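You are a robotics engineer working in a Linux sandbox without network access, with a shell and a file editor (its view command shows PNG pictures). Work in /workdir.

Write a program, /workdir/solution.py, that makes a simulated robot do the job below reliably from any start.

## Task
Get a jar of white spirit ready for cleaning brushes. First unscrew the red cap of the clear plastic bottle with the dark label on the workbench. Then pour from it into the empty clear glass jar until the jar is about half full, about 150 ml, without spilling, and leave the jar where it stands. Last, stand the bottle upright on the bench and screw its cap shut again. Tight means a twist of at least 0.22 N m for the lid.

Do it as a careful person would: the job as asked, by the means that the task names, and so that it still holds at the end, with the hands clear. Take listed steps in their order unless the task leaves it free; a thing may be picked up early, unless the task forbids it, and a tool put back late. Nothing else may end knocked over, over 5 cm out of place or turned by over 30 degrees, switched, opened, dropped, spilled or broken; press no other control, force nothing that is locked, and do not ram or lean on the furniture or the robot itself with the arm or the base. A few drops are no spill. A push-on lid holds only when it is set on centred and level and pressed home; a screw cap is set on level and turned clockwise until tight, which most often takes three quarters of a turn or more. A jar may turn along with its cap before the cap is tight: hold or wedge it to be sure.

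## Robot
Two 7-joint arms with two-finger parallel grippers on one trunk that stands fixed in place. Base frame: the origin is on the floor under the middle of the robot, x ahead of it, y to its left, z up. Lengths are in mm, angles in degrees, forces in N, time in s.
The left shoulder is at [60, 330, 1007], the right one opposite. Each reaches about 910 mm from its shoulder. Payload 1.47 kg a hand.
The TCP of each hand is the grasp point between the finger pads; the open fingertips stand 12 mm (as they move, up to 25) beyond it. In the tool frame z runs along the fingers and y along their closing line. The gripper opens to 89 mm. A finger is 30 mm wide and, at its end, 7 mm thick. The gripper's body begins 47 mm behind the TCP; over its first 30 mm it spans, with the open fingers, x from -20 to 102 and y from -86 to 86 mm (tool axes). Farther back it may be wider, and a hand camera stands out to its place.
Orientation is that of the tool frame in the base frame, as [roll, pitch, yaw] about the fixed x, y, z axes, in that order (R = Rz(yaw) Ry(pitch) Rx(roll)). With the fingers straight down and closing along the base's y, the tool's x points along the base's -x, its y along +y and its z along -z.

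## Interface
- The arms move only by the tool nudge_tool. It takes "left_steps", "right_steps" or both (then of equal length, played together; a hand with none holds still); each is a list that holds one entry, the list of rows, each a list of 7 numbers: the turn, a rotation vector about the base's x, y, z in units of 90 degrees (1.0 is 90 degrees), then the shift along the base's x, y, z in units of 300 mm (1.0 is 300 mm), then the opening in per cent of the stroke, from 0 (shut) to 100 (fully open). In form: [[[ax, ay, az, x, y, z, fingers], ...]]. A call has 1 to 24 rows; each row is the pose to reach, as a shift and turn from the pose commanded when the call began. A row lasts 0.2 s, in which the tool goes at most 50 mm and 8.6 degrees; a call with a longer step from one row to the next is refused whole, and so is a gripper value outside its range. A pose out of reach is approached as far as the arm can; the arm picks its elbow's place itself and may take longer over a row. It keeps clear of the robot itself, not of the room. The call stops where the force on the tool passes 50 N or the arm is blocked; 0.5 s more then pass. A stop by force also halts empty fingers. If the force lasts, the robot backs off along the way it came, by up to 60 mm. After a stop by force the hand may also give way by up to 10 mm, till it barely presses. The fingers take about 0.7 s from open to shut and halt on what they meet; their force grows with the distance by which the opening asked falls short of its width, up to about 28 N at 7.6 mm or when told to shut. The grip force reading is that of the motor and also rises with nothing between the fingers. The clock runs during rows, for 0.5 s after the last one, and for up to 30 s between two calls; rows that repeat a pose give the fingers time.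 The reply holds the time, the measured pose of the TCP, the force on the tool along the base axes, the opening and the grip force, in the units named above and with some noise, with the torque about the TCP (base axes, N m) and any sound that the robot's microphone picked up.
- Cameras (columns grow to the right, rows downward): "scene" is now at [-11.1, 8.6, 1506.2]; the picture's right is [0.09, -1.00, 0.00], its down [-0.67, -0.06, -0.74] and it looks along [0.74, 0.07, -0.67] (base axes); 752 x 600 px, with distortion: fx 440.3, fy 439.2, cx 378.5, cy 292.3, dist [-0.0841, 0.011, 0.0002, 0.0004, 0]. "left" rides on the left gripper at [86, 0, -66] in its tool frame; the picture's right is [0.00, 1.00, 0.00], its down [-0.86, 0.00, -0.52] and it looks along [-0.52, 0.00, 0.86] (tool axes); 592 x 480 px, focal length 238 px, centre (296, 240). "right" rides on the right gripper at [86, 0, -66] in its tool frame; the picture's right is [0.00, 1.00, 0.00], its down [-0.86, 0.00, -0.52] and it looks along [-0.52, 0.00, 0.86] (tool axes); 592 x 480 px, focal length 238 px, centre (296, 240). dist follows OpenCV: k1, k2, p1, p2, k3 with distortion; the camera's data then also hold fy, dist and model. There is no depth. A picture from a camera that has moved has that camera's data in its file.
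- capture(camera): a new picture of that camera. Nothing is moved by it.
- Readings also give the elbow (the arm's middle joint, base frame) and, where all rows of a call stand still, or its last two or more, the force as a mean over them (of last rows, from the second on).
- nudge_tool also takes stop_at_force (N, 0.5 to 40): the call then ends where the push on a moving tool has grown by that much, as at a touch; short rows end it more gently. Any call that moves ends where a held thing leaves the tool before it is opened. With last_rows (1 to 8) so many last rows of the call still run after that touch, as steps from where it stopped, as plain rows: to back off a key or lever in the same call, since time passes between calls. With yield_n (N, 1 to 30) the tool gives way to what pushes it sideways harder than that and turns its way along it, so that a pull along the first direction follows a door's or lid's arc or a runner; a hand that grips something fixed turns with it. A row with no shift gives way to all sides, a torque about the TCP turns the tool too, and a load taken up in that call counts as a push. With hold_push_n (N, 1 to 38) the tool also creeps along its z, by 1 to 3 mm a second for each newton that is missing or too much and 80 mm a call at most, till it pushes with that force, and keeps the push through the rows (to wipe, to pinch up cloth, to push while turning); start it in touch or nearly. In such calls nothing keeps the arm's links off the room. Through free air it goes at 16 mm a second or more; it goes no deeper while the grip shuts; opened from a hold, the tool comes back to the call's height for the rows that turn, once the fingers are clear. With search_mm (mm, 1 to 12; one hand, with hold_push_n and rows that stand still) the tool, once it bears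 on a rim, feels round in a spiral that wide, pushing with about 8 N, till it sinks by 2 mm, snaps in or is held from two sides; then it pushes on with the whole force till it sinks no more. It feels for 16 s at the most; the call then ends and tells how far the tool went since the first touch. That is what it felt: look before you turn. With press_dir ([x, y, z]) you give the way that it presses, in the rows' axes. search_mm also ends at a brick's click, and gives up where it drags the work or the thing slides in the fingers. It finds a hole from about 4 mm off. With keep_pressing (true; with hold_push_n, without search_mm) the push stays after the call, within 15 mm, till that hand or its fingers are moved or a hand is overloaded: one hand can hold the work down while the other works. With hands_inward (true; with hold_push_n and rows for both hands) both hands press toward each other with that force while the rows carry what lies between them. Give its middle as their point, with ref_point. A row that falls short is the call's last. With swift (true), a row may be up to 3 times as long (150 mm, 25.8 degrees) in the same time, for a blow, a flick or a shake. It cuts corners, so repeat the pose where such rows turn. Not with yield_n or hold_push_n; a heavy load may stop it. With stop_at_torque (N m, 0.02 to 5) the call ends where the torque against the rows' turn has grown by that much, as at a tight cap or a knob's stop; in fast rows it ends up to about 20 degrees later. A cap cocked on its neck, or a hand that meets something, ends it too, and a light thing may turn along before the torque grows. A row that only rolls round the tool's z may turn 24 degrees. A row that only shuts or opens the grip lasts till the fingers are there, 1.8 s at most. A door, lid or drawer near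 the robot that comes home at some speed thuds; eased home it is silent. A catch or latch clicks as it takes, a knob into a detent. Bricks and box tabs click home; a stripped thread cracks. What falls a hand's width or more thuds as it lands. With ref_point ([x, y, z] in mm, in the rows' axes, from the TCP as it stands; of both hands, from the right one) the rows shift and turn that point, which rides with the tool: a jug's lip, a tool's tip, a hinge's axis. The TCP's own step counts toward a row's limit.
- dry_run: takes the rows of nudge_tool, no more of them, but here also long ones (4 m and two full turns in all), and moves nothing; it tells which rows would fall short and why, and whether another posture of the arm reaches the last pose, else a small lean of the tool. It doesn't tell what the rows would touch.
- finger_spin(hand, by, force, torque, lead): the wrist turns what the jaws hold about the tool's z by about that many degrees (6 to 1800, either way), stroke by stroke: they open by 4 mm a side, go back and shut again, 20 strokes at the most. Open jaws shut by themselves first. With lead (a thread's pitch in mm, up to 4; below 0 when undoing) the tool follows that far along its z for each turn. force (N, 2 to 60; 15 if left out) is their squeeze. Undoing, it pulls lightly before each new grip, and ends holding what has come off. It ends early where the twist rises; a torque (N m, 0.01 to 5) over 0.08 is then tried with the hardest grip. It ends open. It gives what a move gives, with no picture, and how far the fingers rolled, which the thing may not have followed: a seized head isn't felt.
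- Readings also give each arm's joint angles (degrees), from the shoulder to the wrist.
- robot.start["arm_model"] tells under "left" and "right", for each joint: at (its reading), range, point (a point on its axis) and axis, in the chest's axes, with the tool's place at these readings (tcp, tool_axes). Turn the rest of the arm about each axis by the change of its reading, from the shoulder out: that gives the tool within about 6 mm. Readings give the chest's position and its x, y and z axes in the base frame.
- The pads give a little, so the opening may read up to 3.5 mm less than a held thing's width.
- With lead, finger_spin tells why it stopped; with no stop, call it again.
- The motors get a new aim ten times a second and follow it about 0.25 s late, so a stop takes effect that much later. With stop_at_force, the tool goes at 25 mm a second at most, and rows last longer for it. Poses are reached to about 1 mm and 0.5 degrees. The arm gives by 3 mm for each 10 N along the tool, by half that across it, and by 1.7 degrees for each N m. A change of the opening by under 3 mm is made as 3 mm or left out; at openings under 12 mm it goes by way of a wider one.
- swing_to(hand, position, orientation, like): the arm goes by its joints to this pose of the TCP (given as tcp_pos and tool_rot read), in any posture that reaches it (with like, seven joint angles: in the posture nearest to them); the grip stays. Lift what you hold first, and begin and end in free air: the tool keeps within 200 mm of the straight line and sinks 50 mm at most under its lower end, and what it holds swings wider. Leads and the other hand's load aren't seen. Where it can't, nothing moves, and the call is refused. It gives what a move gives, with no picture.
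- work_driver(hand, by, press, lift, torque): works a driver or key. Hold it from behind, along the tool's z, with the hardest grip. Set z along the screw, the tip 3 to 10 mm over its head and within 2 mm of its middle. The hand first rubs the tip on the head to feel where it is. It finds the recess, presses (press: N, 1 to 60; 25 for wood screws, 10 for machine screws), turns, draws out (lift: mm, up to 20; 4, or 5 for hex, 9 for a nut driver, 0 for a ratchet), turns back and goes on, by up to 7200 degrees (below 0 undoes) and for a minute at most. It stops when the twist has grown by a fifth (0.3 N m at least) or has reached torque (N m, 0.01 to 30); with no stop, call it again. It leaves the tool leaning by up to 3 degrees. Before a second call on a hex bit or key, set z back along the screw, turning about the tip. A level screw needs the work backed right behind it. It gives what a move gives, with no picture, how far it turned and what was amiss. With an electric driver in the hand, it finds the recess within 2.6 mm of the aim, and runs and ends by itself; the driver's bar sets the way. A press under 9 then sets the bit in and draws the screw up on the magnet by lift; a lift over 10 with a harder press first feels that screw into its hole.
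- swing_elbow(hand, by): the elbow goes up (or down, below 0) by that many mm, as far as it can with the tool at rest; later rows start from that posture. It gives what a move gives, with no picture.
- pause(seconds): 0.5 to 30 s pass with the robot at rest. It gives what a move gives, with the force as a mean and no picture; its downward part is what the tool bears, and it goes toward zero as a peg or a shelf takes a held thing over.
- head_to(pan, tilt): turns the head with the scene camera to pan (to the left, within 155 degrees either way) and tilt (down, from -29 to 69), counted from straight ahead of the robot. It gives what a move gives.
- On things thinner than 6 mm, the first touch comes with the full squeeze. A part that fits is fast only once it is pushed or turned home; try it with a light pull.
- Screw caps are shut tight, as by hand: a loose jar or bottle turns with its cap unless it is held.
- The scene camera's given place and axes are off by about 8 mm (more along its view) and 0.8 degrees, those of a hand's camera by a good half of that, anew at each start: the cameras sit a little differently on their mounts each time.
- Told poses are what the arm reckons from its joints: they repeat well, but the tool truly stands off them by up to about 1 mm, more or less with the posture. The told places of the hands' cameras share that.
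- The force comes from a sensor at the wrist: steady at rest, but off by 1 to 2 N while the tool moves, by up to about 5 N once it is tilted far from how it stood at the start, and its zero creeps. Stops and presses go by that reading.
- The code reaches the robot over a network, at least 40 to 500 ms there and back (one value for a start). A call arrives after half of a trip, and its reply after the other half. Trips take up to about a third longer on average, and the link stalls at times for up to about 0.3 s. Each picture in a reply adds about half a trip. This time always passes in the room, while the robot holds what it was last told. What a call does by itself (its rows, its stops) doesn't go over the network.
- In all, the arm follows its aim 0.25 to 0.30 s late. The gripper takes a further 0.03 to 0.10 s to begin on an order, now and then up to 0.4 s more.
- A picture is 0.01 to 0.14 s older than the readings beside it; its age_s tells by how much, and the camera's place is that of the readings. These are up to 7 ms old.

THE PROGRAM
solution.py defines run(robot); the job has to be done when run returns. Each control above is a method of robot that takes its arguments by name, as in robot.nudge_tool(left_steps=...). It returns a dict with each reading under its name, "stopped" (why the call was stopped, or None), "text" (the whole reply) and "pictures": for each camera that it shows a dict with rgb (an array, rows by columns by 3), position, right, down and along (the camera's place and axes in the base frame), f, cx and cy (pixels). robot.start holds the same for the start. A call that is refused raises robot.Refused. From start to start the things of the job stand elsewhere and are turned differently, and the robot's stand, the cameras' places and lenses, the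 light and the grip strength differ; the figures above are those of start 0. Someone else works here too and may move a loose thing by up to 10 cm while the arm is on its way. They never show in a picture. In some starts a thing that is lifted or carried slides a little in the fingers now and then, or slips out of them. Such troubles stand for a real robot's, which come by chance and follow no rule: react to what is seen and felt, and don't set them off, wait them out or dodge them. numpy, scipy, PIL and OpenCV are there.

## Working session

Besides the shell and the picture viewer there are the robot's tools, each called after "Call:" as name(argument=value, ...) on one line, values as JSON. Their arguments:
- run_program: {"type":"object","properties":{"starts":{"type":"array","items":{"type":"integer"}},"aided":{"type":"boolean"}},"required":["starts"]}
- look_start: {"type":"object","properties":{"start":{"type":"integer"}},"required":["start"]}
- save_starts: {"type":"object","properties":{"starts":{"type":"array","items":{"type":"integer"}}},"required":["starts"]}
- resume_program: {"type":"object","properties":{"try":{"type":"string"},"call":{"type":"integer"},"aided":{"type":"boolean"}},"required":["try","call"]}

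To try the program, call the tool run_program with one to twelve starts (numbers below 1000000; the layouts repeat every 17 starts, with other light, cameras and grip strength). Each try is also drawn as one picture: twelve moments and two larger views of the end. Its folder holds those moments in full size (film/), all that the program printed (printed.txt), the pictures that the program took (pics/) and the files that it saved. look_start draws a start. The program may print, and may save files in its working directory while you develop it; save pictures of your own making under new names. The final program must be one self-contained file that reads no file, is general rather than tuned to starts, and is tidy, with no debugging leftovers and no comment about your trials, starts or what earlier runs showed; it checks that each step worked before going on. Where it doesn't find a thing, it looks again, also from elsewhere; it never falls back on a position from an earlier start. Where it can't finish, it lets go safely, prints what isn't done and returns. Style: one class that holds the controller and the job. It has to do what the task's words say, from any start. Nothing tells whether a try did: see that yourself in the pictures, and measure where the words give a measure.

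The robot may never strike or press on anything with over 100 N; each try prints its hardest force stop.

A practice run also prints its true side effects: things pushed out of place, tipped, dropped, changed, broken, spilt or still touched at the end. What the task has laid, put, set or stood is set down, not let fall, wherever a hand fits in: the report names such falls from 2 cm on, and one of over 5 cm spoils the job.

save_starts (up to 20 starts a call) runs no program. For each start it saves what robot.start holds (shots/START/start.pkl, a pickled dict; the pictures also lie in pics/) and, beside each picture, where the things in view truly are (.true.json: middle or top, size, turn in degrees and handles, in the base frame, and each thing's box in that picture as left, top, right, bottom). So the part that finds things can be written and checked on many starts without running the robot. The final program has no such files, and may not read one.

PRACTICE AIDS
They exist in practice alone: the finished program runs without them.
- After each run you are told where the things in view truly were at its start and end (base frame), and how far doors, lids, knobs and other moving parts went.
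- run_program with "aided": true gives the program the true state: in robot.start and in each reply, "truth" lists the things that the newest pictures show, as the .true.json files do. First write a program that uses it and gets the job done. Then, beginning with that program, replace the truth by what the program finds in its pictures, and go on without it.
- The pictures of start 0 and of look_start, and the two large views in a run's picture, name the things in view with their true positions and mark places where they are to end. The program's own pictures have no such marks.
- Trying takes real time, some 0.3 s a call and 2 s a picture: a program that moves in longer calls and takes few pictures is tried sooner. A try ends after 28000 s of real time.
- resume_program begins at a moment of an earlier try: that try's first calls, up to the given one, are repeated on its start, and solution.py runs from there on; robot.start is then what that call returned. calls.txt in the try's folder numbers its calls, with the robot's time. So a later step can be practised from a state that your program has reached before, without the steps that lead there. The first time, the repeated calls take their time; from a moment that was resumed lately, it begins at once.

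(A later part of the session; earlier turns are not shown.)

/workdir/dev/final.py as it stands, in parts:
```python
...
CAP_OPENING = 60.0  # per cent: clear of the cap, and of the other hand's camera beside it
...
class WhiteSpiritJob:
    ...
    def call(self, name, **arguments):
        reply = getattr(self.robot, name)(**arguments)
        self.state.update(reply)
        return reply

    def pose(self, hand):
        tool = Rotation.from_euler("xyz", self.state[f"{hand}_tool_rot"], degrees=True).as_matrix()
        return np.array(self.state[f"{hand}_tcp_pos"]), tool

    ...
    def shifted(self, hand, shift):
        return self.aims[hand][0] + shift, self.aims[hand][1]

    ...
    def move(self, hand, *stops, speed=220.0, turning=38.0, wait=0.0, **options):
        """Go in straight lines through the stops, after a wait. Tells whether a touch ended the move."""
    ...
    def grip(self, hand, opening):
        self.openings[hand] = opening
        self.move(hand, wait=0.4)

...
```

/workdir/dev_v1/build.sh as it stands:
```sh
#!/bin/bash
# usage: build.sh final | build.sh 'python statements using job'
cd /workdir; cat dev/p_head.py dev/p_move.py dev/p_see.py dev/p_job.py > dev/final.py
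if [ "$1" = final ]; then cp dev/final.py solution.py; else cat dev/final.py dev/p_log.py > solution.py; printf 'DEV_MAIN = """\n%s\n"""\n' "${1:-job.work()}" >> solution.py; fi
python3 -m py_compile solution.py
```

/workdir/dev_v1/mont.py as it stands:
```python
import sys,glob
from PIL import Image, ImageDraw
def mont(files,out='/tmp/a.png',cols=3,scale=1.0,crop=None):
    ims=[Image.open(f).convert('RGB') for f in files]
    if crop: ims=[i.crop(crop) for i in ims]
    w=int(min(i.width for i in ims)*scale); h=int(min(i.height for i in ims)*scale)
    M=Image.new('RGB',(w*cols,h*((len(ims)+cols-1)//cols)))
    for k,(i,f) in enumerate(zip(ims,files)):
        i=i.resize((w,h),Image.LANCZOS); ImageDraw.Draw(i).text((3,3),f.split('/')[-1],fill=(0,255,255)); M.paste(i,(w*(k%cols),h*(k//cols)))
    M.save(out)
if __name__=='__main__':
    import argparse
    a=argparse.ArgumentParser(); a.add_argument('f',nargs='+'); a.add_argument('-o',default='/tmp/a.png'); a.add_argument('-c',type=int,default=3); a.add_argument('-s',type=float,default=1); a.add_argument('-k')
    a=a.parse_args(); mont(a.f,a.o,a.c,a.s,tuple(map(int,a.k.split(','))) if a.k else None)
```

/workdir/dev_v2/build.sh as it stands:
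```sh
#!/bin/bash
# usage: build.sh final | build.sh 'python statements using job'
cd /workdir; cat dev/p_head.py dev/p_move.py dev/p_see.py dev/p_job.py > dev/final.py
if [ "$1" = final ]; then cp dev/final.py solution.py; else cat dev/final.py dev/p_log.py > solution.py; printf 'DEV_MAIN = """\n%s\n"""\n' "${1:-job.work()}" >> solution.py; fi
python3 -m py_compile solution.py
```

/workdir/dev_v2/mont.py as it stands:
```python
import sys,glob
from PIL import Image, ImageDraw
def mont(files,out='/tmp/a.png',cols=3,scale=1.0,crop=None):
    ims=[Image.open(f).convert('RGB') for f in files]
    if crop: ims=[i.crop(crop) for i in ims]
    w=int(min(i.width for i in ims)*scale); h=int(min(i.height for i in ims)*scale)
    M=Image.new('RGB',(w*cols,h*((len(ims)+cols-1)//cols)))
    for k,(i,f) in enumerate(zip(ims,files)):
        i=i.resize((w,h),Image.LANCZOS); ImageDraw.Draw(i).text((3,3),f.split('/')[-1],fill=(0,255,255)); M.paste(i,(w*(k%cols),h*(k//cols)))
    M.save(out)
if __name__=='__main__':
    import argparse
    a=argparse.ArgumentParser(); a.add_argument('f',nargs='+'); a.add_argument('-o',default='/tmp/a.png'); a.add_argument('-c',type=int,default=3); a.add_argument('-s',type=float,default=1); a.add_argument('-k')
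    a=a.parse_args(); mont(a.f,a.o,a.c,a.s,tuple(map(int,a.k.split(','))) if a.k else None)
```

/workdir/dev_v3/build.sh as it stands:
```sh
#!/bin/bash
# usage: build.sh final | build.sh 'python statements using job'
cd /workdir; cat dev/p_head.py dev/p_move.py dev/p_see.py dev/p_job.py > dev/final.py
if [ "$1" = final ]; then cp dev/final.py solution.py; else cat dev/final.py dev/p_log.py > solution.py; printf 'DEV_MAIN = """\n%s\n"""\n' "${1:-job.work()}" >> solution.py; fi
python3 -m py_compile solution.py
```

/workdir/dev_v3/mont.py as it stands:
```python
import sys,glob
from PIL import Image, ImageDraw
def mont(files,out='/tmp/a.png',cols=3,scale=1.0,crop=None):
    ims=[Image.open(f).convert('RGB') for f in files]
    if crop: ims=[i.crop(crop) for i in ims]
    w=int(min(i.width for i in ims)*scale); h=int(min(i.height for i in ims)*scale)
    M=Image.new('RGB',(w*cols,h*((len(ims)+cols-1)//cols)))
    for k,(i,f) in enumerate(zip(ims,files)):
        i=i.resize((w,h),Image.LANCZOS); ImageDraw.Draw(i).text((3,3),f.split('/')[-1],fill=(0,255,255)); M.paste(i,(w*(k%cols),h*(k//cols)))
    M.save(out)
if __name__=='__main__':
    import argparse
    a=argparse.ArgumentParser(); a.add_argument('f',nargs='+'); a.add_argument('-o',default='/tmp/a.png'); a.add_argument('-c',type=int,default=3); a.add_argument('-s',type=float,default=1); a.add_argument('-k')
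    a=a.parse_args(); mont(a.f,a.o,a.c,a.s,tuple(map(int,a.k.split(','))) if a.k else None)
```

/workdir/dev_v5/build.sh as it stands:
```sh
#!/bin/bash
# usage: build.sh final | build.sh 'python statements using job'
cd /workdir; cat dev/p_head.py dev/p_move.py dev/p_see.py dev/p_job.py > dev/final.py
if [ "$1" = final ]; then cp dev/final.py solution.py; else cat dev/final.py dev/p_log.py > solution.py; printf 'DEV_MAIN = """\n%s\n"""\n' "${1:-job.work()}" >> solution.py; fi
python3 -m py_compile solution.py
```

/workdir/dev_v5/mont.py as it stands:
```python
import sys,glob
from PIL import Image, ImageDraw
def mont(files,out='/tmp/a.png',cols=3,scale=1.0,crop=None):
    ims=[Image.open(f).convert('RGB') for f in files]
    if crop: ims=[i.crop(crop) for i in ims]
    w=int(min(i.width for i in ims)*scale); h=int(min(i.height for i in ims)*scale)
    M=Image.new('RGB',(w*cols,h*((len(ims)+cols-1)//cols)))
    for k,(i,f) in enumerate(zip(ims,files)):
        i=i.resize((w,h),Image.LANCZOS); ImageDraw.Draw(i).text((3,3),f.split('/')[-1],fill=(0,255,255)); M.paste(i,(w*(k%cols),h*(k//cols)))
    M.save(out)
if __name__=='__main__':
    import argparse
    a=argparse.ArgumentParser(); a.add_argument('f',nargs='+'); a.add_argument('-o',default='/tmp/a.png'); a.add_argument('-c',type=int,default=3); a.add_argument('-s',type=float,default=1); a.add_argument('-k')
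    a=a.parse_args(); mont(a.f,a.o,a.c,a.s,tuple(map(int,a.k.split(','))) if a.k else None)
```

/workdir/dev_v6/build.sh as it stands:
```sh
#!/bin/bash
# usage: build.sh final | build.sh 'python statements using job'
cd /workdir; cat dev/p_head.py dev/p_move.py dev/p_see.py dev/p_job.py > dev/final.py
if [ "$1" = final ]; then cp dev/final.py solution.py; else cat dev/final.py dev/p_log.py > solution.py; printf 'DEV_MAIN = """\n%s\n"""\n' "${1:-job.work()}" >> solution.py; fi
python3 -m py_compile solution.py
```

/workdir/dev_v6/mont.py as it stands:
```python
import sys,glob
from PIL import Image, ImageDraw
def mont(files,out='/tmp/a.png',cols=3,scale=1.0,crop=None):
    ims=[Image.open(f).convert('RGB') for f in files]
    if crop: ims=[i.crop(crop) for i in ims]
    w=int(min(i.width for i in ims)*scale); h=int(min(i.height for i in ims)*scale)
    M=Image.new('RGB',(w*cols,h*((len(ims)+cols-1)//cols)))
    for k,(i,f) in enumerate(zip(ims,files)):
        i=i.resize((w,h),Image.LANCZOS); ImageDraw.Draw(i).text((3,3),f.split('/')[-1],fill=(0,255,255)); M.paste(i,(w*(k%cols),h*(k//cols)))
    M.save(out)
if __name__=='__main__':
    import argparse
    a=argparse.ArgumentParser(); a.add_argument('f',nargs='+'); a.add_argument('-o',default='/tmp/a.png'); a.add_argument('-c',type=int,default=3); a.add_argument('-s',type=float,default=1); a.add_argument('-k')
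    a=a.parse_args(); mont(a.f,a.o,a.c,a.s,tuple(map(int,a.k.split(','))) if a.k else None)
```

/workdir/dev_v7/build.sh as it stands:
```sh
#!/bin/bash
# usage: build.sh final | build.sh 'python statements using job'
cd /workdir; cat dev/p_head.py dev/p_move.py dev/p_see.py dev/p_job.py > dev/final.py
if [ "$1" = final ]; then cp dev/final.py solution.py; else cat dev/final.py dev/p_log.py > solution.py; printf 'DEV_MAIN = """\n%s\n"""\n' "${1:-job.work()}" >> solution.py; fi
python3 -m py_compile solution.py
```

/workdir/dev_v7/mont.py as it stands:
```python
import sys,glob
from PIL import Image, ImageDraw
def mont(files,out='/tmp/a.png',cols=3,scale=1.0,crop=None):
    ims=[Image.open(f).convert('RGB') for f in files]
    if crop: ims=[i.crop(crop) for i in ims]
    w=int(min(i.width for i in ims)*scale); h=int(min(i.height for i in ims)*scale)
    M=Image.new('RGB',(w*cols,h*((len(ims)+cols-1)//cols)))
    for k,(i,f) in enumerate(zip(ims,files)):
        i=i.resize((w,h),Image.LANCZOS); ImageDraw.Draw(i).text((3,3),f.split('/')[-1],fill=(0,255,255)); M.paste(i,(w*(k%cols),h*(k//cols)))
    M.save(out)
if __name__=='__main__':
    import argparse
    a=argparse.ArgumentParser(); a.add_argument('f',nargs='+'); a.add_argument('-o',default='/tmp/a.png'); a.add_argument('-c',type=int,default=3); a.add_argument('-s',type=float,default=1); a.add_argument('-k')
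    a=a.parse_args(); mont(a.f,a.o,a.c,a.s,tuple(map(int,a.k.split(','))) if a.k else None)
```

View /workdir/runs/031_start24/film.png

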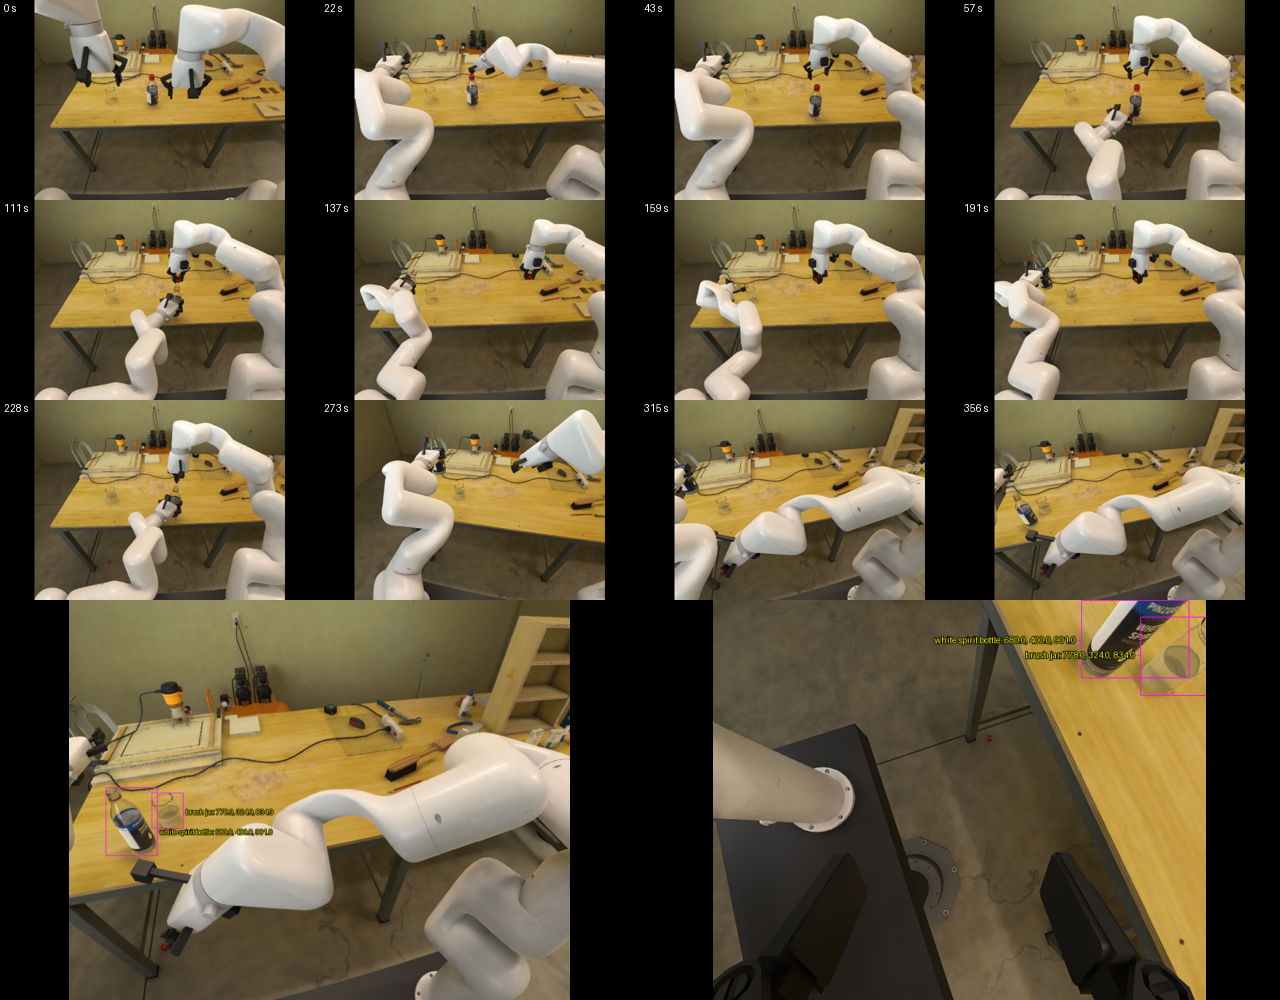

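```bash
cd /workdir; sed -n 160,232p runs/031_start24/printed.txt | cut -c1-260
```

```text
#100 [8s] t=196.8 nudge_tool right p=[639.6, -301.0, 1080.9] F=[0.0, -0.3, -0.4] w=73.6/34.0 q=[-22, 26, 36, 69, -15, 90, 8]
#101 [12s] t=200.8 nudge_tool left p=[623.9, -116.4, 1066.3] F=[-0.1, 0.5, -2.3] w=73.6/34.0 q=[85, 64, -77, 108, -8, -57, 66]
#102 [3s] t=200.8 capture left TRUE bottle=[619, -113, 1056]/2 sh jar=[778, 324, 834]/0 lid=[639, -300, 1073]/1
    find_mouth (True, array([110.1,   0.2, -14.2]))
#103 [8s] t=204.3 nudge_tool left p=[614.9, -115.7, 952.0] F=[0.0, -0.2, -1.8] w=73.6/34.0 q=[84, 78, -69, 108, 8, -63, 63]
#104 [14s] t=208.7 nudge_tool left p=[615.6, -115.4, 913.5] F=[-0.4, -0.1, -1.2] w=73.6/34.0 q=[82, 82, -65, 106, 13, -64, 61] STOP: stopped in row 17 (left hand): the force on the tool changed by as much as was asked
#105 [4s] t=210.3 nudge_tool left p=[615.7, -115.3, 913.8] F=[-0.09, -0.17, -0.01] w=88.8/34.0 q=[82, 82, -65, 106, 13, -64, 61]
#106 [3s] t=211.8 nudge_tool left p=[615.7, -115.3, 913.8] F=[-0.04, -0.14, 0.41] w=88.8/34.0 q=[82, 82, -65, 106, 13, -64, 61]
#107 [4s] t=213.5 nudge_tool left p=[572.5, -80.7, 913.6] F=[0.0, 0.2, 0.0] w=88.8/34.0 q=[88, 80, -65, 119, 13, -71, 61]
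#108 [2s] t=213.5 capture left TRUE bottle=[615, -113, 901]/0 sh jar=[778, 324, 834]/0 lid=[639, -300, 1073]/1
    find_neck (True, array([ 614.8, -111. ,  779.5]))
#109 [4s] t=215.7 nudge_tool left p=[576.0, -79.5, 909.5] F=[-0.1, 0.2, 0.1] w=88.8/34.0 q=[87, 81, -64, 118, 14, -71, 61]
#110 [3s] t=215.7 capture left TRUE bottle=[615, -113, 901]/0 sh jar=[778, 324, 834]/0 lid=[639, -301, 1073]/1
    find_neck (True, array([ 613.3, -111. ,  779.6]))
#111 [5s] t=218.3 nudge_tool left p=[617.9, -114.1, 909.5] F=[-0.1, -0.2, 0.2] w=88.8/34.0 q=[81, 82, -64, 105, 13, -64, 60]
#112 [6s] t=220.7 nudge_tool left p=[616.5, -114.1, 909.7] F=[-0.25, -0.05, -0.02] w=73.6/34.0 q=[81, 82, -64, 105, 13, -64, 60]
#113 [3s] t=220.7 capture left TRUE bottle=[615, -113, 902]/0 sh jar=[778, 324, 834]/0 lid=[639, -301, 1073]/1
    find_neck (True, array([ 615.5, -112.7,  778.9]))
#114 [6s] t=223.5 nudge_tool right p=[625.3, -184.9, 1080.0] F=[0.4, -0.5, -0.3] w=73.6/0.0 q=[-11, 27, 38, 68, -16, 90, 9] STOP: stopped in row 5 (right hand): the held thing left the tool {'heard': 'thud'}
The cap has slipped out of the fingers.
#115 [4s] t=225.1 nudge_tool right p=[615.7, -113.2, 1079.1] F=[0.3, -0.2, -0.3] w=73.6/0.0 q=[-3, 31, 39, 62, -19, 92, 10] {'heard': 'thud, thud'}
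#116 [9s] t=228.2 nudge_tool right p=[614.9, -112.6, 1079.3] F=[0.3, 0.0, 0.1] w=73.6/0.0 q=[-14, 39, 64, 61, -35, 97, -143]
#117 [4s] t=228.2 capture right TRUE bottle=[615, -113, 902]/0 sh jar=[778, 324, 834]/0
    cap_offset None
#118 [5s] t=230.7 nudge_tool right p=[614.6, -115.1, 1049.7] F=[0.1, -0.2, -0.1] w=73.6/0.0 q=[-19, 40, 67, 69, -36, 92, -141]
#119 [4s] t=232.4 nudge_tool right p=[614.6, -114.3, 1047.1] F=[-0.1, -0.3, 0.3] w=73.6/0.0 q=[-19, 40, 66, 69, -36, 92, -141] STOP: stopped in row 4 (right hand): the force on the tool changed by as much as was asked
Trying again: closing the bottle, as the cap has slipped.
#120 [5s] t=234.5 nudge_tool right p=[614.1, -114.7, 1078.6] F=[0.1, -0.2, -0.4] w=73.6/53.2 q=[-15, 40, 65, 62, -36, 98, -142]
#121 [9s] t=237.9 nudge_tool right p=[614.5, -114.4, 1079.4] F=[0.1, -0.1, 0.0] w=73.6/53.2 q=[-2, 30, 37, 63, -18, 92, 12]
#122 [3s] t=239.2 nudge_tool right p=[615.7, -112.4, 1079.2] F=[0.0, -0.2, -0.1] w=73.6/53.2 q=[-2, 31, 37, 62, -18, 93, 9]
#123 [2s] t=239.2 capture right TRUE bottle=[615, -113, 902]/0 sh jar=[778, 324, 834]/0
    cap_height None
#124 [3s] t=239.2 capture left TRUE bottle=[615, -113, 902]/0 sh jar=[778, 324, 834]/0
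    find_neck (True, array([ 615.9, -112.8,  778.8]))
#125 [7s] t=243.3 nudge_tool right p=[649.7, -290.3, 1081.7] F=[0.1, 0.0, -0.1] w=73.6/53.2 q=[-18, 28, 33, 64, -15, 91, 8]
#126 [6s] t=245.8 nudge_tool left p=[616.4, -114.1, 944.8] F=[-0.1, 0.1, -2.0] w=73.6/53.2 q=[82, 77, -66, 108, 9, -64, 60]
#127 [2s] t=245.8 capture left TRUE bottle=[615, -113, 936]/0 sh jar=[778, 324, 834]/0
    find_mouth (True, array([112.1,  -0.8,  -2.2]))
#128 [14s] t=252.4 nudge_tool left p=[616.5, -113.7, 1057.6] F=[0.0, 0.2, -2.0] w=73.6/53.2 q=[85, 63, -74, 110, -7, -59, 63]
#129 [3s] t=252.4 capture left TRUE bottle=[615, -112, 1049]/0 sh jar=[778, 324, 834]/0
    find_mouth (True, array([112.2,  -0.8,  -1.4]))
#130 [4s] t=254.9 pause left p=[616.5, -113.7, 1057.3] F=[-0.05, 0.25, -2.04] w=73.6/53.2 q=[85, 63, -74, 110, -7, -59, 63]
    weigh 214
    lift_bottle (361, 86.5)
#131 [17s] t=258.9 nudge_tool left p=[679.3, 400.5, 1190.2] F=[-0.5, -0.1, -2.1] w=72.8/53.2 q=[55, 41, -93, 122, -33, -62, 65]
#132 [9s] t=260.4 nudge_tool right p=[650.1, -289.9, 1081.5] F=[0.16, -0.08, -0.18] w=72.8/53.2 q=[-18, 28, 33, 64, -15, 91, 8]
#133 [4s] t=261.9 nudge_tool right p=[649.9, -289.9, 1081.4] F=[0.2, -0.2, -0.3] w=72.8/53.2 q=[-16, 28, 31, 64, -14, 91, 20]
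#134 [8s] t=264.8 nudge_tool right p=[519.5, -280.2, 1189.9] F=[0.3, 0.1, -0.6] w=72.8/88.8 q=[-24, -32, 19, 124, 32, 52, -37]
#135 [3s] t=264.8 capture right TRUE bottle=[676, 400, 1177]/2 sh jar=[778, 324, 834]/0
#136 [4s] t=264.8 capture scene TRUE bottle=[676, 400, 1177]/2 sh jar=[778, 324, 834]/0
#137 [12s] t=270.2 swing_to right p=[519.4, -60.0, 1230.2] F=[0.3, 0.1, -0.4] w=72.8/88.8 q=[-79, 31, 128, 105, -36, 56, 19]
#138 [4s] t=271.9 head_to 
#139 [3s] t=271.9 capture right TRUE bottle=[676, 400, 1177]/2 sh jar=[778, 324, 834]/0
#140 [4s] t=271.9 capture scene TRUE bottle=[676, 400, 1177]/2 sh jar=[778, 324, 834]/0
#141 [10s] t=276.5 swing_to right p=[520.9, -449.2, 1229.9] F=[0.2, 0.0, -0.4] w=72.8/88.8 q=[-127, 50, 135, 117, -40, 56, 9]
#142 [5s] t=278.3 head_to 
#143 [2s] t=278.3 capture right TRUE bottle=[676, 401, 1177]/2 sh jar=[778, 324, 834]/0
#144 [4s] t=278.3 capture scene TRUE bottle=[676, 401, 1177]/2 sh jar=[778, 324, 834]/0
    find_cap [324.4 291.1 778.8]
#145 [16s] t=286.2 nudge_tool right p=[286.1, 201.4, 920.0] F=[0.2, 0.0, -0.3] w=72.8/52.8 q=[-92, -9, 165, 133, 37, -2, -31]
#146 [2s] t=286.2 capture right TRUE bottle=[676, 401, 1177]/2 sh jar=[778, 324, 834]/0
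Not done: fetching the cap, as the cap is not where it was.
#147 [4s] t=288.4 nudge_tool right p=[286.1, 201.3, 920.0] F=[0.02, -0.05, -0.35] w=72.8/52.8 q=[-92, -9, 165, 133, 37, -2, -31]
#148 [5s] t=290.2 nudge_tool right p=[266.6, 157.3, 976.7] F=[-0.1, 0.0, -0.6] w=72.8/52.8 q=[-71, 10, 134, 141, -30, 7, 23]
#149 [4s] t=291.6 nudge_tool right p=[267.1, 156.7, 977.6] F=[0.1, 0.0, -0.5] w=72.8/52.8 q=[-70, 10, 134, 141, -31, 6, 20]
#150 [5s] t=293.1 nudge_tool right p=[267.1, 156.8, 1040.8] F=[0.1, 0.0, -0.3] w=72.8/88.8 q=[-69, 18, 136, 135, -32, 20, 20] {'right hand out of reach, approached as far as the arm can': 'row 2 (row 2: the arm would meet the other arm; short by 13.0 mm and 0.
Trying again: closing the bottle, as the right hand's move ended early: out of reach.
#151 [4s] t=294.8 nudge_tool left p=[679.3, 400.2, 1189.9] F=[-0.53, -0.01, -2.02] w=72.8/88.8 q=[55, 41, -93, 122, -33, -62, 65]
#152 [5s] t=296.3 nudge_tool right p=[267.1, 156.6, 1040.5] F=[0.05, -0.03, -0.46] w=72.8/88.8 q=[-69, 18, 136, 135, -32, 20, 20]
#153 [3s] t=297.6 nudge_tool right p=[267.1, 156.6, 1040.5] F=[0.0, 0.0, -0.5] w=72.8/88.8 q=[-69, 18, 136, 135, -32, 20, 20] {'right hand out of reach, approached as far as the arm can': 'row 1 (row 1: the arm would meet the other arm; short by 25.0 mm and 0.
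Not done: fetching the cap, as the right hand's move ended early: out of reach.
#154 [3s] t=299.0 nudge_tool right p=[267.1, 156.6, 1040.6] F=[0.04, 0.02, -0.48] w=72.8/88.8 q=[-69, 18, 136, 135, -32, 20, 20]
#155 [3s] t=300.2 nudge_tool right p=[267.1, 156.6, 1040.6] F=[0.0, 0.1, -0.5] w=72.8/88.8 q=[-69, 18, 136, 135, -32, 20, 20] {'right hand out of reach, approached as far as the arm can': 'row 1 (row 1: the arm would meet the other arm; short by 25.0 mm and 0.
```

```bash
cd /workdir; sed -n 64,90p runs/031_start5/printed.txt | cut -c1-330; echo ...; sed -n 165,232p runs/031_start5/printed.txt | cut -c1-330
```

```text
#42 [3s] t=101.8 capture right TRUE bottle=[622, -121, 901]/0 sh jar=[547, 304, 834]/0 lid=[622, -121, 1072]/0
    cap_offset [ 0.6 -0.1 -1.9]
#43 [12s] t=106.6 nudge_tool right p=[621.3, -121.4, 1080.3] F=[0.2, 0.4, 0.0] w=73.6/34.0 q=[-1, 32, 36, 60, -18, 94, 11]
#44 [9s] t=109.0 nudge_tool right p=[650.2, -300.0, 1081.7] F=[0.5, -0.1, 0.4] w=73.6/34.0 q=[-18, 28, 33, 64, -15, 91, 8]
#45 [7s] t=111.4 nudge_tool left p=[623.6, -122.5, 946.7] F=[0.5, 0.4, -1.4] w=73.3/34.0 q=[83, 80, -70, 105, 8, -61, 64]
#46 [3s] t=111.4 capture left TRUE bottle=[623, -122, 923]/1 sh jar=[547, 304, 834]/0 lid=[650, -300, 1076]/0
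    find_mouth (True, array([97.5,  3.7, -1.8]))
The bottle has slid in the fingers; taking it afresh.
#47 [10s] t=115.4 nudge_tool left p=[624.0, -122.0, 925.8] F=[0.6, 0.3, 1.6] w=73.3/34.0 q=[82, 83, -68, 104, 11, -62, 64] STOP: stopped in row 11 (left hand): the force on the tool changed by as much as was asked
#48 [5s] t=117.0 nudge_tool left p=[623.0, -122.6, 925.5] F=[0.49, 0.61, 1.86] w=88.7/34.0 q=[82, 83, -68, 104, 12, -62, 64]
#49 [3s] t=118.4 nudge_tool left p=[623.0, -122.6, 925.5] F=[0.43, 0.58, 1.92] w=88.7/34.0 q=[82, 83, -68, 104, 12, -62, 64]
#50 [4s] t=120.0 nudge_tool left p=[580.6, -88.4, 925.5] F=[0.5, 0.9, 1.8] w=88.7/34.0 q=[88, 81, -68, 118, 12, -69, 65]
#51 [2s] t=120.0 capture left TRUE bottle=[624, -120, 901]/0 sh jar=[547, 304, 834]/0 lid=[649, -300, 1076]/0
    find_neck (True, array([ 621.6, -120.1,  780.2]))
#52 [4s] t=122.2 nudge_tool left p=[582.3, -89.8, 910.2] F=[0.6, 0.9, 1.8] w=88.7/34.0 q=[87, 83, -66, 116, 14, -69, 64]
#53 [3s] t=122.2 capture left TRUE bottle=[624, -120, 901]/0 sh jar=[547, 304, 834]/0 lid=[649, -300, 1076]/0
    find_neck (True, array([ 622.6, -120.9,  779.9]))
#54 [5s] t=124.7 nudge_tool left p=[625.9, -124.6, 909.9] F=[0.2, 0.6, 1.7] w=88.7/34.0 q=[81, 86, -68, 102, 14, -61, 64]
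#55 [5s] t=126.5 nudge_tool left p=[626.3, -124.2, 910.2] F=[0.44, 1.67, 3.05] w=72.8/34.0 q=[81, 86, -68, 102, 14, -61, 64]
#56 [8s] t=128.9 nudge_tool left p=[626.2, -124.9, 944.2] F=[0.4, 0.6, -2.0] w=72.8/34.0 q=[82, 81, -69, 104, 9, -61, 64]
#57 [4s] t=128.9 capture left TRUE bottle=[623, -122, 936]/1 sh jar=[547, 304, 834]/0 lid=[650, -300, 1076]/0
    find_mouth (True, array([113. ,   3.1,  -3.5]))
#58 [18s] t=135.5 nudge_tool left p=[625.5, -125.2, 1057.9] F=[0.4, 0.6, -1.6] w=72.8/34.0 q=[85, 66, -77, 107, -7, -56, 67]
#59 [3s] t=135.5 capture left TRUE bottle=[623, -122, 1049]/1 sh jar=[547, 304, 834]/0 lid=[650, -300, 1076]/0
    find_mouth (True, array([112.2,   3.2,  -3.3]))
#60 [6s] t=138.0 pause left p=[625.6, -125.0, 1057.6] F=[0.46, 0.72, -1.61] w=72.8/34.0 q=[85, 67, -77, 107, -7, -56, 67]
    weigh 378
...
    weigh 188
#108 [4s] t=197.7 capture scene TRUE bottle=[508, 450, 1047]/1 sh jar=[547, 304, 834]/0 lid=[622, -121, 1078]/0
    track_jar (array([544. , 307. , 781.4]), array([544. , 306. , 781.4]))
    shows_wall True
    watch_jar ('scene', array([544. , 307. , 781.4]))
    seen_amount (146.4, 'tilt', 0.0)
    measure_amount 146.4
#109 [4s] t=197.7 capture scene TRUE bottle=[508, 450, 1047]/1 sh jar=[547, 304, 834]/0 lid=[622, -121, 1078]/0
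    track_jar (array([544. , 307. , 781.4]), array([544. , 306. , 781.4]))
#110 [9s] t=201.5 nudge_tool right p=[600.2, -300.3, 1082.3] F=[0.2, -0.2, 0.5] w=72.8/34.0 q=[-22, 15, 30, 81, -7, 86, 4]
#111 [14s] t=205.5 nudge_tool left p=[622.9, -124.5, 1064.9] F=[-0.1, 0.8, -0.3] w=72.8/34.0 q=[55, 37, -22, 109, -1, -54, 13]
#112 [3s] t=205.5 capture left TRUE bottle=[619, -121, 1046]/2 sh jar=[547, 304, 834]/0 lid=[600, -300, 1079]/1
    find_mouth (True, array([101.8,   3. , -11.6]))
#113 [8s] t=208.5 nudge_tool left p=[616.5, -121.9, 960.1] F=[0.1, 0.5, -0.6] w=72.8/34.0 q=[53, 50, -18, 106, 3, -65, 13]
#114 [14s] t=213.0 nudge_tool left p=[616.1, -122.2, 921.3] F=[0.2, 0.5, 1.5] w=72.8/34.0 q=[53, 57, -18, 103, 5, -68, 14] STOP: stopped in row 17 (left hand): the force on the tool changed by as much as was asked
#115 [5s] t=214.5 nudge_tool left p=[616.2, -122.2, 921.3] F=[0.28, 0.7, 1.8] w=88.7/34.0 q=[53, 56, -19, 103, 5, -68, 14]
#116 [3s] t=215.9 nudge_tool left p=[616.2, -122.2, 921.3] F=[0.25, 0.76, 1.8] w=88.7/34.0 q=[53, 56, -19, 103, 5, -68, 14]
#117 [4s] t=217.5 nudge_tool left p=[572.6, -87.7, 921.7] F=[0.2, 0.5, 2.0] w=88.7/34.0 q=[55, 51, -18, 117, 4, -76, 13]
#118 [2s] t=217.5 capture left TRUE bottle=[616, -122, 901]/0 sh jar=[547, 304, 834]/0 lid=[600, -300, 1079]/1
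    find_neck (True, array([ 613.8, -122.7,  780.1]))
#119 [4s] t=219.5 nudge_tool left p=[574.8, -91.0, 910.2] F=[0.5, 0.8, 1.7] w=88.7/34.0 q=[54, 53, -18, 115, 4, -76, 13]
#120 [2s] t=219.5 capture left TRUE bottle=[616, -122, 901]/0 sh jar=[547, 304, 834]/0 lid=[600, -300, 1079]/1
    find_neck (True, array([ 616.1, -124. ,  780. ]))
#121 [5s] t=222.1 nudge_tool left p=[620.0, -126.6, 909.5] F=[0.4, 0.6, 2.0] w=88.7/34.0 q=[52, 59, -17, 101, 4, -68, 13]
#122 [6s] t=224.2 nudge_tool left p=[620.0, -126.9, 910.0] F=[0.29, 1.06, 2.01] w=72.8/34.0 q=[52, 59, -17, 101, 4, -68, 13]
#123 [4s] t=224.2 capture left TRUE bottle=[616, -123, 902]/1 sh jar=[547, 304, 834]/0 lid=[600, -300, 1079]/1
    find_neck (True, array([ 615.3, -126.9,  779.6]))
#124 [8s] t=227.1 nudge_tool right p=[615.7, -128.1, 1079.7] F=[0.3, 0.4, 0.7] w=72.8/34.0 q=[-2, 29, 34, 64, -16, 92, 8]
#125 [11s] t=230.0 nudge_tool right p=[616.1, -127.6, 1079.9] F=[0.5, 0.2, 0.2] w=72.8/33.7 q=[-16, 37, 62, 63, -32, 96, -142]
#126 [2s] t=230.0 capture right TRUE bottle=[616, -123, 902]/1 sh jar=[547, 304, 834]/0 lid=[616, -127, 1080]/1
    cap_offset [ 0.4  0.5 -9.7]
#127 [6s] t=232.4 nudge_tool right p=[615.6, -126.5, 1047.4] F=[-0.4, -0.2, 7.9] w=72.8/33.7 q=[-20, 36, 63, 72, -32, 89, -141]
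#128 [5s] t=234.0 nudge_tool right p=[615.5, -126.3, 1047.5] F=[-0.5, 0.6, 2.1] w=72.8/33.7 q=[-19, 36, 62, 71, -32, 90, -141] STOP: stopped in row 3 (right hand): the force on the tool changed by as much as was asked
#129 [32s] t=242.9 nudge_tool right p=[618.9, -124.5, 1028.9] F=[0.32, 0.89, 6.92] w=72.8/33.7 q=[-19, 37, 61, 73, -32, 88, -141] STOP: stopped in row 3 (right hand): it sank and bears again, or is held from two sides {'the right tool went since the first touch': [3.6, 2.0, -18.6]}
#130 [5s] t=244.5 nudge_tool right p=[618.9, -124.5, 1028.9] F=[0.07, 0.29, 0.3] w=72.8/53.6 q=[-19, 37, 61, 73, -32, 88, -141]
    lower_cap True
#131 [3s] t=245.7 nudge_tool right p=[615.4, -126.8, 1031.7] F=[0.1, 0.3, -0.2] w=72.8/53.6 q=[-20, 36, 62, 74, -31, 87, -141]
#132 [91s] t=273.2 finger_spin right p=[615.4, -123.7, 1030.4] F=[0.07, 0.4, 0.19] w=72.8/50.0 q=[0, 26, 29, 74, -13, 82, -20] STOP: the twist at the wrist rose to the torque asked for {'heard': 'thud, thud, thud, thud', 'fingers rolled': 312.0, 'strokes': 4}
#133 [6s] t=274.7 nudge_tool right p=[615.2, -124.1, 1078.9] F=[-0.1, 0.5, -0.6] w=72.8/53.2 q=[2, 28, 29, 64, -13, 91, -20]
#134 [6s] t=276.5 nudge_tool right p=[615.1, -127.2, 1080.1] F=[-0.1, 0.3, 0.2] w=72.8/53.2 q=[4, 27, 24, 64, -11, 91, 6]
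#135 [2s] t=276.5 capture right TRUE bottle=[616, -122, 902]/0 sh jar=[547, 304, 834]/0
    cap_height None
#136 [6s] t=279.0 nudge_tool right p=[615.2, -126.8, 1032.4] F=[0.1, 0.4, 0.2] w=72.8/53.2 q=[3, 25, 24, 75, -10, 82, 6]
#137 [5s] t=280.7 nudge_tool right p=[614.4, -124.8, 1033.0] F=[-1.05, 2.41, 1.47] w=72.8/28.1 q=[3, 25, 24, 75, -10, 82, 6]
#138 [6s] t=282.5 nudge_tool right p=[614.7, -126.1, 1036.4] F=[-0.7, 1.6, -0.8] w=72.8/28.1 q=[3, 25, 24, 74, -10, 83, 6] STOP: stopped in row 3 (right hand): the force on the tool changed by as much as was asked
#139 [4s] t=283.7 nudge_tool right p=[615.2, -125.9, 1033.7] F=[-1.9, 2.1, 2.9] w=72.8/28.1 q=[3, 25, 24, 75, -10, 82, 6]
#140 [185s] t=342.0 finger_spin right p=[615.1, -124.0, 1039.2] F=[0.43, 0.26, 0.08] w=74.5/42.8 q=[17, 24, 5, 74, -2, 82, 84] STOP: it turns too hard, or the strokes slip, at about 0.74 N m {'fingers rolled': -258.0, 'strokes': 7}
#141 [114s] t=379.5 finger_spin right p=[615.3, -123.8, 1042.7] F=[0.27, 0.04, 0.02] w=74.5/42.8 q=[10, 24, 14, 73, -6, 83, -4] STOP: it turns too hard, or the strokes slip, at about 0.57 N m {'fingers rolled': -253.0, 'strokes': 5}
Trying again: closing the bottle, as the cap does not come off.
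#142 [5s] t=380.9 nudge_tool right p=[614.9, -123.8, 1079.1] F=[-0.1, 0.3, -0.5] w=74.5/53.6 q=[11, 26, 14, 65, -6, 90, -4]
#143 [4s] t=382.3 nudge_tool right p=[615.3, -126.9, 1078.9] F=[0.4, -0.1, 0.2] w=74.5/53.6 q=[12, 26, 13, 64, -6, 90, 3]
#144 [2s] t=382.3 capture right TRUE bottle=[617, -125, 905]/1 sh jar=[547, 304, 834]/0
    cap_height None
#145 [3s] t=382.3 capture left TRUE bottle=[617, -125, 905]/1 sh jar=[547, 304, 834]/0
    find_neck (True, array([ 615.7, -126.8,  782.9]))
#146 [8s] t=386.1 nudge_tool right p=[669.6, -301.0, 1082.0] F=[0.3, 0.3, 0.3] w=74.5/53.6 q=[-1, 32, 6, 54, -3, 94, 1]
#147 [7s] t=388.5 nudge_tool left p=[621.0, -128.3, 950.9] F=[0.7, 0.4, -0.5] w=74.5/53.6 q=[53, 53, -17, 104, 4, -64, 12]
#148 [2s] t=388.5 capture left TRUE bottle=[617, -125, 941]/1 sh jar=[547, 304, 834]/0
    find_mouth (True, array([110.7,   2.7,  -6.4]))
#149 [19s] t=394.8 nudge_tool left p=[621.0, -128.4, 1064.1] F=[0.7, 0.6, -0.5] w=74.5/53.6 q=[54, 37, -18, 108, 1, -54, 10]
#150 [2s] t=394.8 capture left TRUE bottle=[617, -125, 1053]/1 sh jar=[547, 304, 834]/0
    find_mouth (True, array([110. ,   2.6,  -4.9]))
#151 [4s] t=397.1 pause left p=[621.0, -128.4, 1063.9] F=[0.67, 0.41, -0.39] w=74.5/53.6 q=[54, 37, -18, 108, 1, -54, 10]
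    weigh 218
    lift_bottle (365, 86.4)
#152 [12s] t=401.1 nudge_tool left p=[680.6, 399.4, 1196.2] F=[1.7, 0.9, 0.0] w=72.8/53.6 q=[24, 7, -40, 127, -20, -45, 19]
#153 [5s] t=402.5 nudge_tool right p=[669.5, -300.6, 1081.5] F=[0.25, 0.76, 0.18] w=72.8/53.6 q=[0, 32, 6, 54, -3, 94, 1]
#154 [4s] t=403.9 nudge_tool right p=[669.6, -300.7, 1081.4] F=[0.4, 0.5, 0.1] w=72.8/53.6 q=[1, 32, 3, 54, -1, 94, 19]
```

```bash
cd /workdir; sed -n 120,135p runs/031_start5/calls.txt | cut -c1-150; cat dev/res17.txt; cat > dev/look5.txt <<'E'
def show(tag):
    for c in ("left","right"):
        r=job.call("capture",camera=c)
        print(tag,[(t['name'],t['centre'],t.get('tilt')) for t in r['truth'] if t['name'][-3:] in ('tle','lid')], job.pose('right')[0], job.state['right_grip_width'])
job.openings={"left":0.0,"right":0.0}
show('held')
job.grip("right",CAP_OPENING)
show('open')
job.move("right",job.shifted("right",np.array([-3.5,-2.3,2.8])),speed=60)
show('round')
job.grip("right",0.0)
show('shut')
E
dev/build.sh "$(cat dev/look5.txt)"
```

```text
120 220.0 s capture
121 222.1 s nudge_tool
122 224.2 s nudge_tool
123 224.6 s capture
124 227.1 s nudge_tool
125 230.0 s nudge_tool
126 230.5 s capture
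127 232.4 s nudge_tool
128 234.0 s nudge_tool
129 242.9 s nudge_tool
130 244.5 s nudge_tool
131 245.7 s nudge_tool
132 273.2 s finger_spin
133 274.7 s nudge_tool
134 276.5 s nudge_tool
135 276.9 s capture
job.mounts = {'left': (np.array([-1.19, 0.31, 5.53]), np.array([[0.99999, 0.00441, 0.00099], [-0.00439, 0.9999, -0.0131], [-0.00105, 0.0131, 0.99991]])),'right': (np.array([3.66, -1.48, 5.8]), np.array([[0.99997, -0.00577, -0.00479], [0.00576, 0.99998, -0.00202], [0.0048, 0.00199, 0.99999]]))}
job.bench = 781.3; job.bottle = np.array([651.2, -232.4, 780.4]); job.jar = np.array([645., -1, 781.3]); job.azimuth = -37.43; job.empty_force = 1.31
job.pour_way = (-17.93, 22); job.amount = 153.6; job.mouth = np.array([82., 1, -24])
job.cap_way = (np.array([651.7, -231.7, 1035.1]) - job.bottle, job.aims["right"][1], -162); job.cap_in_hand = np.array([.4, .3, .3])
job.carried = {"left": BODY_GRIP, "right": LOOSE_GRIP}; job.openings = {"left": 0., "right": 0.}
v = job.look("scene"); job.aim_scene_camera(v, 60); job.map_bench([job.look("scene"), job.look("right")])
```

Call:
resume_program(try="031_start5", call=129, aided=true)

```text
start 5: the program ran to its end; ended at 253 s after 11 calls; force stops 0; side effects: white spirit is still touched; white spirit/cap is still touched; picture: runs/032_start5/film.png
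truly, at the start (base frame, mm): white spirit bottle middle [639.0, 54.0, 901.0], turned 22.0 degrees; brush jar middle [547.0, 304.0, 834.0], turned 7.0 degrees; lid middle [639.0, 54.0, 1015.0], turned 22.0 degrees
truly, at the end (base frame, mm): white spirit bottle middle [616.0, -123.0, 902.0], turned 6.0 degrees; lid middle [626.0, -126.0, 1031.0], turned -2.0 degrees
=[626, -126, 1027]/41
round [('white spirit bottle', [616.0, -122.0, 902.0], 0), ('lid', [626.0, -126.0, 1027.0], 41)] [ 615.5 -126.9 1031.3] 53.6
#8 [2s] t=248.4 capture right TRUE bottle=[616, -122, 902]/0 sh jar=[547, 304, 834]/0 lid=[626, -126, 1027]/41
round [('white spirit bottle', [616.0, -122.0, 902.0], 0), ('lid', [626.0, -126.0, 1027.0], 41)] [ 615.5 -126.9 1031.3] 53.6
#9 [5s] t=251.5 nudge_tool right p=[615.4, -126.2, 1031.6] F=[0.19, 1.95, 0.67] w=72.8/33.7 q=[-20, 36, 62, 74, -31, 87, -141]
#10 [2s] t=251.5 capture left TRUE bottle=[616, -123, 902]/0 sh jar=[547, 304, 834]/0 lid=[626, -126, 1031]/38
shut [('white spirit bottle', [616.0, -123.0, 902.0], 0), ('lid', [626.0, -126.0, 1031.0], 38)] [ 615.4 -126.2 1031.6] 33.7
#11 [3s] t=251.5 capture right TRUE bottle=[616, -123, 902]/0 sh jar=[547, 304, 834]/0 lid=[626, -126, 1031]/38
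shut [('white spirit bottle', [616.0, -123.0, 902.0], 0), ('lid', [626.0, -126.0, 1031.0], 38)] [ 615.4 -126.2 1031.6] 33.7
real end 22:15:09
```

```bash
cd /workdir; cut -c1-220 runs/032_start5/printed.txt; ls runs/032_start5/pics | tail -12; ls runs/031_start5/pics | sed -n 40,62p
```

```text
real start 22:14:36
#1 [3s] t=242.9 capture left TRUE bottle=[616, -123, 902]/0 sh jar=[547, 304, 834]/0 lid=[620, -125, 1034]/0
held [('white spirit bottle', [616.0, -123.0, 902.0], 0), ('lid', [620.0, -125.0, 1034.0], 0)] [ 618.9 -124.4 1028.7] 33.7
#2 [3s] t=242.9 capture right TRUE bottle=[616, -123, 902]/0 sh jar=[547, 304, 834]/0 lid=[620, -125, 1034]/0
held [('white spirit bottle', [616.0, -123.0, 902.0], 0), ('lid', [620.0, -125.0, 1034.0], 0)] [ 618.9 -124.4 1028.7] 33.7
#3 [4s] t=245.8 nudge_tool right p=[618.9, -124.3, 1028.7] F=[0.09, 0.28, 0.29] w=72.8/53.6 q=[-19, 37, 61, 73, -32, 88, -141]
#4 [2s] t=245.8 capture left TRUE bottle=[616, -123, 902]/0 sh jar=[547, 304, 834]/0 lid=[626, -126, 1027]/41
open [('white spirit bottle', [616.0, -123.0, 902.0], 0), ('lid', [626.0, -126.0, 1027.0], 41)] [ 618.9 -124.3 1028.7] 53.6
#5 [2s] t=245.8 capture right TRUE bottle=[616, -123, 902]/0 sh jar=[547, 304, 834]/0 lid=[626, -126, 1027]/41
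open [('white spirit bottle', [616.0, -123.0, 902.0], 0), ('lid', [626.0, -126.0, 1027.0], 41)] [ 618.9 -124.3 1028.7] 53.6
#6 [3s] t=248.4 nudge_tool right p=[615.5, -126.9, 1031.3] F=[0.3, 0.1, 0.4] w=72.8/53.6 q=[-20, 36, 62, 74, -32, 87, -141]
#7 [2s] t=248.4 capture left TRUE bottle=[616, -122, 902]/0 sh jar=[547, 304, 834]/0 lid=[626, -126, 1027]/41
round [('white spirit bottle', [616.0, -122.0, 902.0], 0), ('lid', [626.0, -126.0, 1027.0], 41)] [ 615.5 -126.9 1031.3] 53.6
#8 [2s] t=248.4 capture right TRUE bottle=[616, -122, 902]/0 sh jar=[547, 304, 834]/0 lid=[626, -126, 1027]/41
round [('white spirit bottle', [616.0, -122.0, 902.0], 0), ('lid', [626.0, -126.0, 1027.0], 41)] [ 615.5 -126.9 1031.3] 53.6
#9 [5s] t=251.5 nudge_tool right p=[615.4, -126.2, 1031.6] F=[0.19, 1.95, 0.67] w=72.8/33.7 q=[-20, 36, 62, 74, -31, 87, -141]
#10 [2s] t=251.5 capture left TRUE bottle=[616, -123, 902]/0 sh jar=[547, 304, 834]/0 lid=[626, -126, 1031]/38
shut [('white spirit bottle', [616.0, -123.0, 902.0], 0), ('lid', [626.0, -126.0, 1031.0], 38)] [ 615.4 -126.2 1031.6] 33.7
#11 [3s] t=251.5 capture right TRUE bottle=[616, -123, 902]/0 sh jar=[547, 304, 834]/0 lid=[626, -126, 1031]/38
shut [('white spirit bottle', [616.0, -123.0, 902.0], 0), ('lid', [626.0, -126.0, 1031.0], 38)] [ 615.4 -126.2 1031.6] 33.7
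real end 22:15:09                                                                                                                                                                                                           
160_left.json
160_left.png
161_right.json
161_right.png
163_left.json
163_left.png
164_right.json
164_right.png
166_left.json
166_left.png
167_right.json
167_right.png
063_left.png
066_left.json
066_left.png
071_left.json
071_left.png
073_left.json
073_left.png
076_left.json
076_left.png
080_scene.json
080_scene.png
081_left.json
081_left.png
083_scene.json
083_scene.png
084_left.json
084_left.png
086_left.json
086_left.png
087_scene.json
087_scene.png
090_right.json
090_right.png
```

```bash
cd /workdir; ls runs/031_start5/pics/*.png | sed -n '/14[0-9]_\|15[0-9]_\|16[0-9]_/p' | tr '\n' ' '; python3 dev/mont.py runs/032_start5/pics/15[78]_*.png runs/032_start5/pics/16[01]_*.png -c 2 -s 1.3; ls runs/032_start5/pics/*.png | tail -10
```

```text
runs/031_start5/pics/140_left.png runs/031_start5/pics/144_left.png runs/031_start5/pics/147_right.png runs/031_start5/pics/158_right.png runs/031_start5/pics/169_right.png runs/032_start5/pics/157_left.png
runs/032_start5/pics/158_right.png
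runs/032_start5/pics/160_left.png
runs/032_start5/pics/161_right.png
runs/032_start5/pics/163_left.png
runs/032_start5/pics/164_right.png
runs/032_start5/pics/166_left.png
runs/032_start5/pics/167_right.png
```

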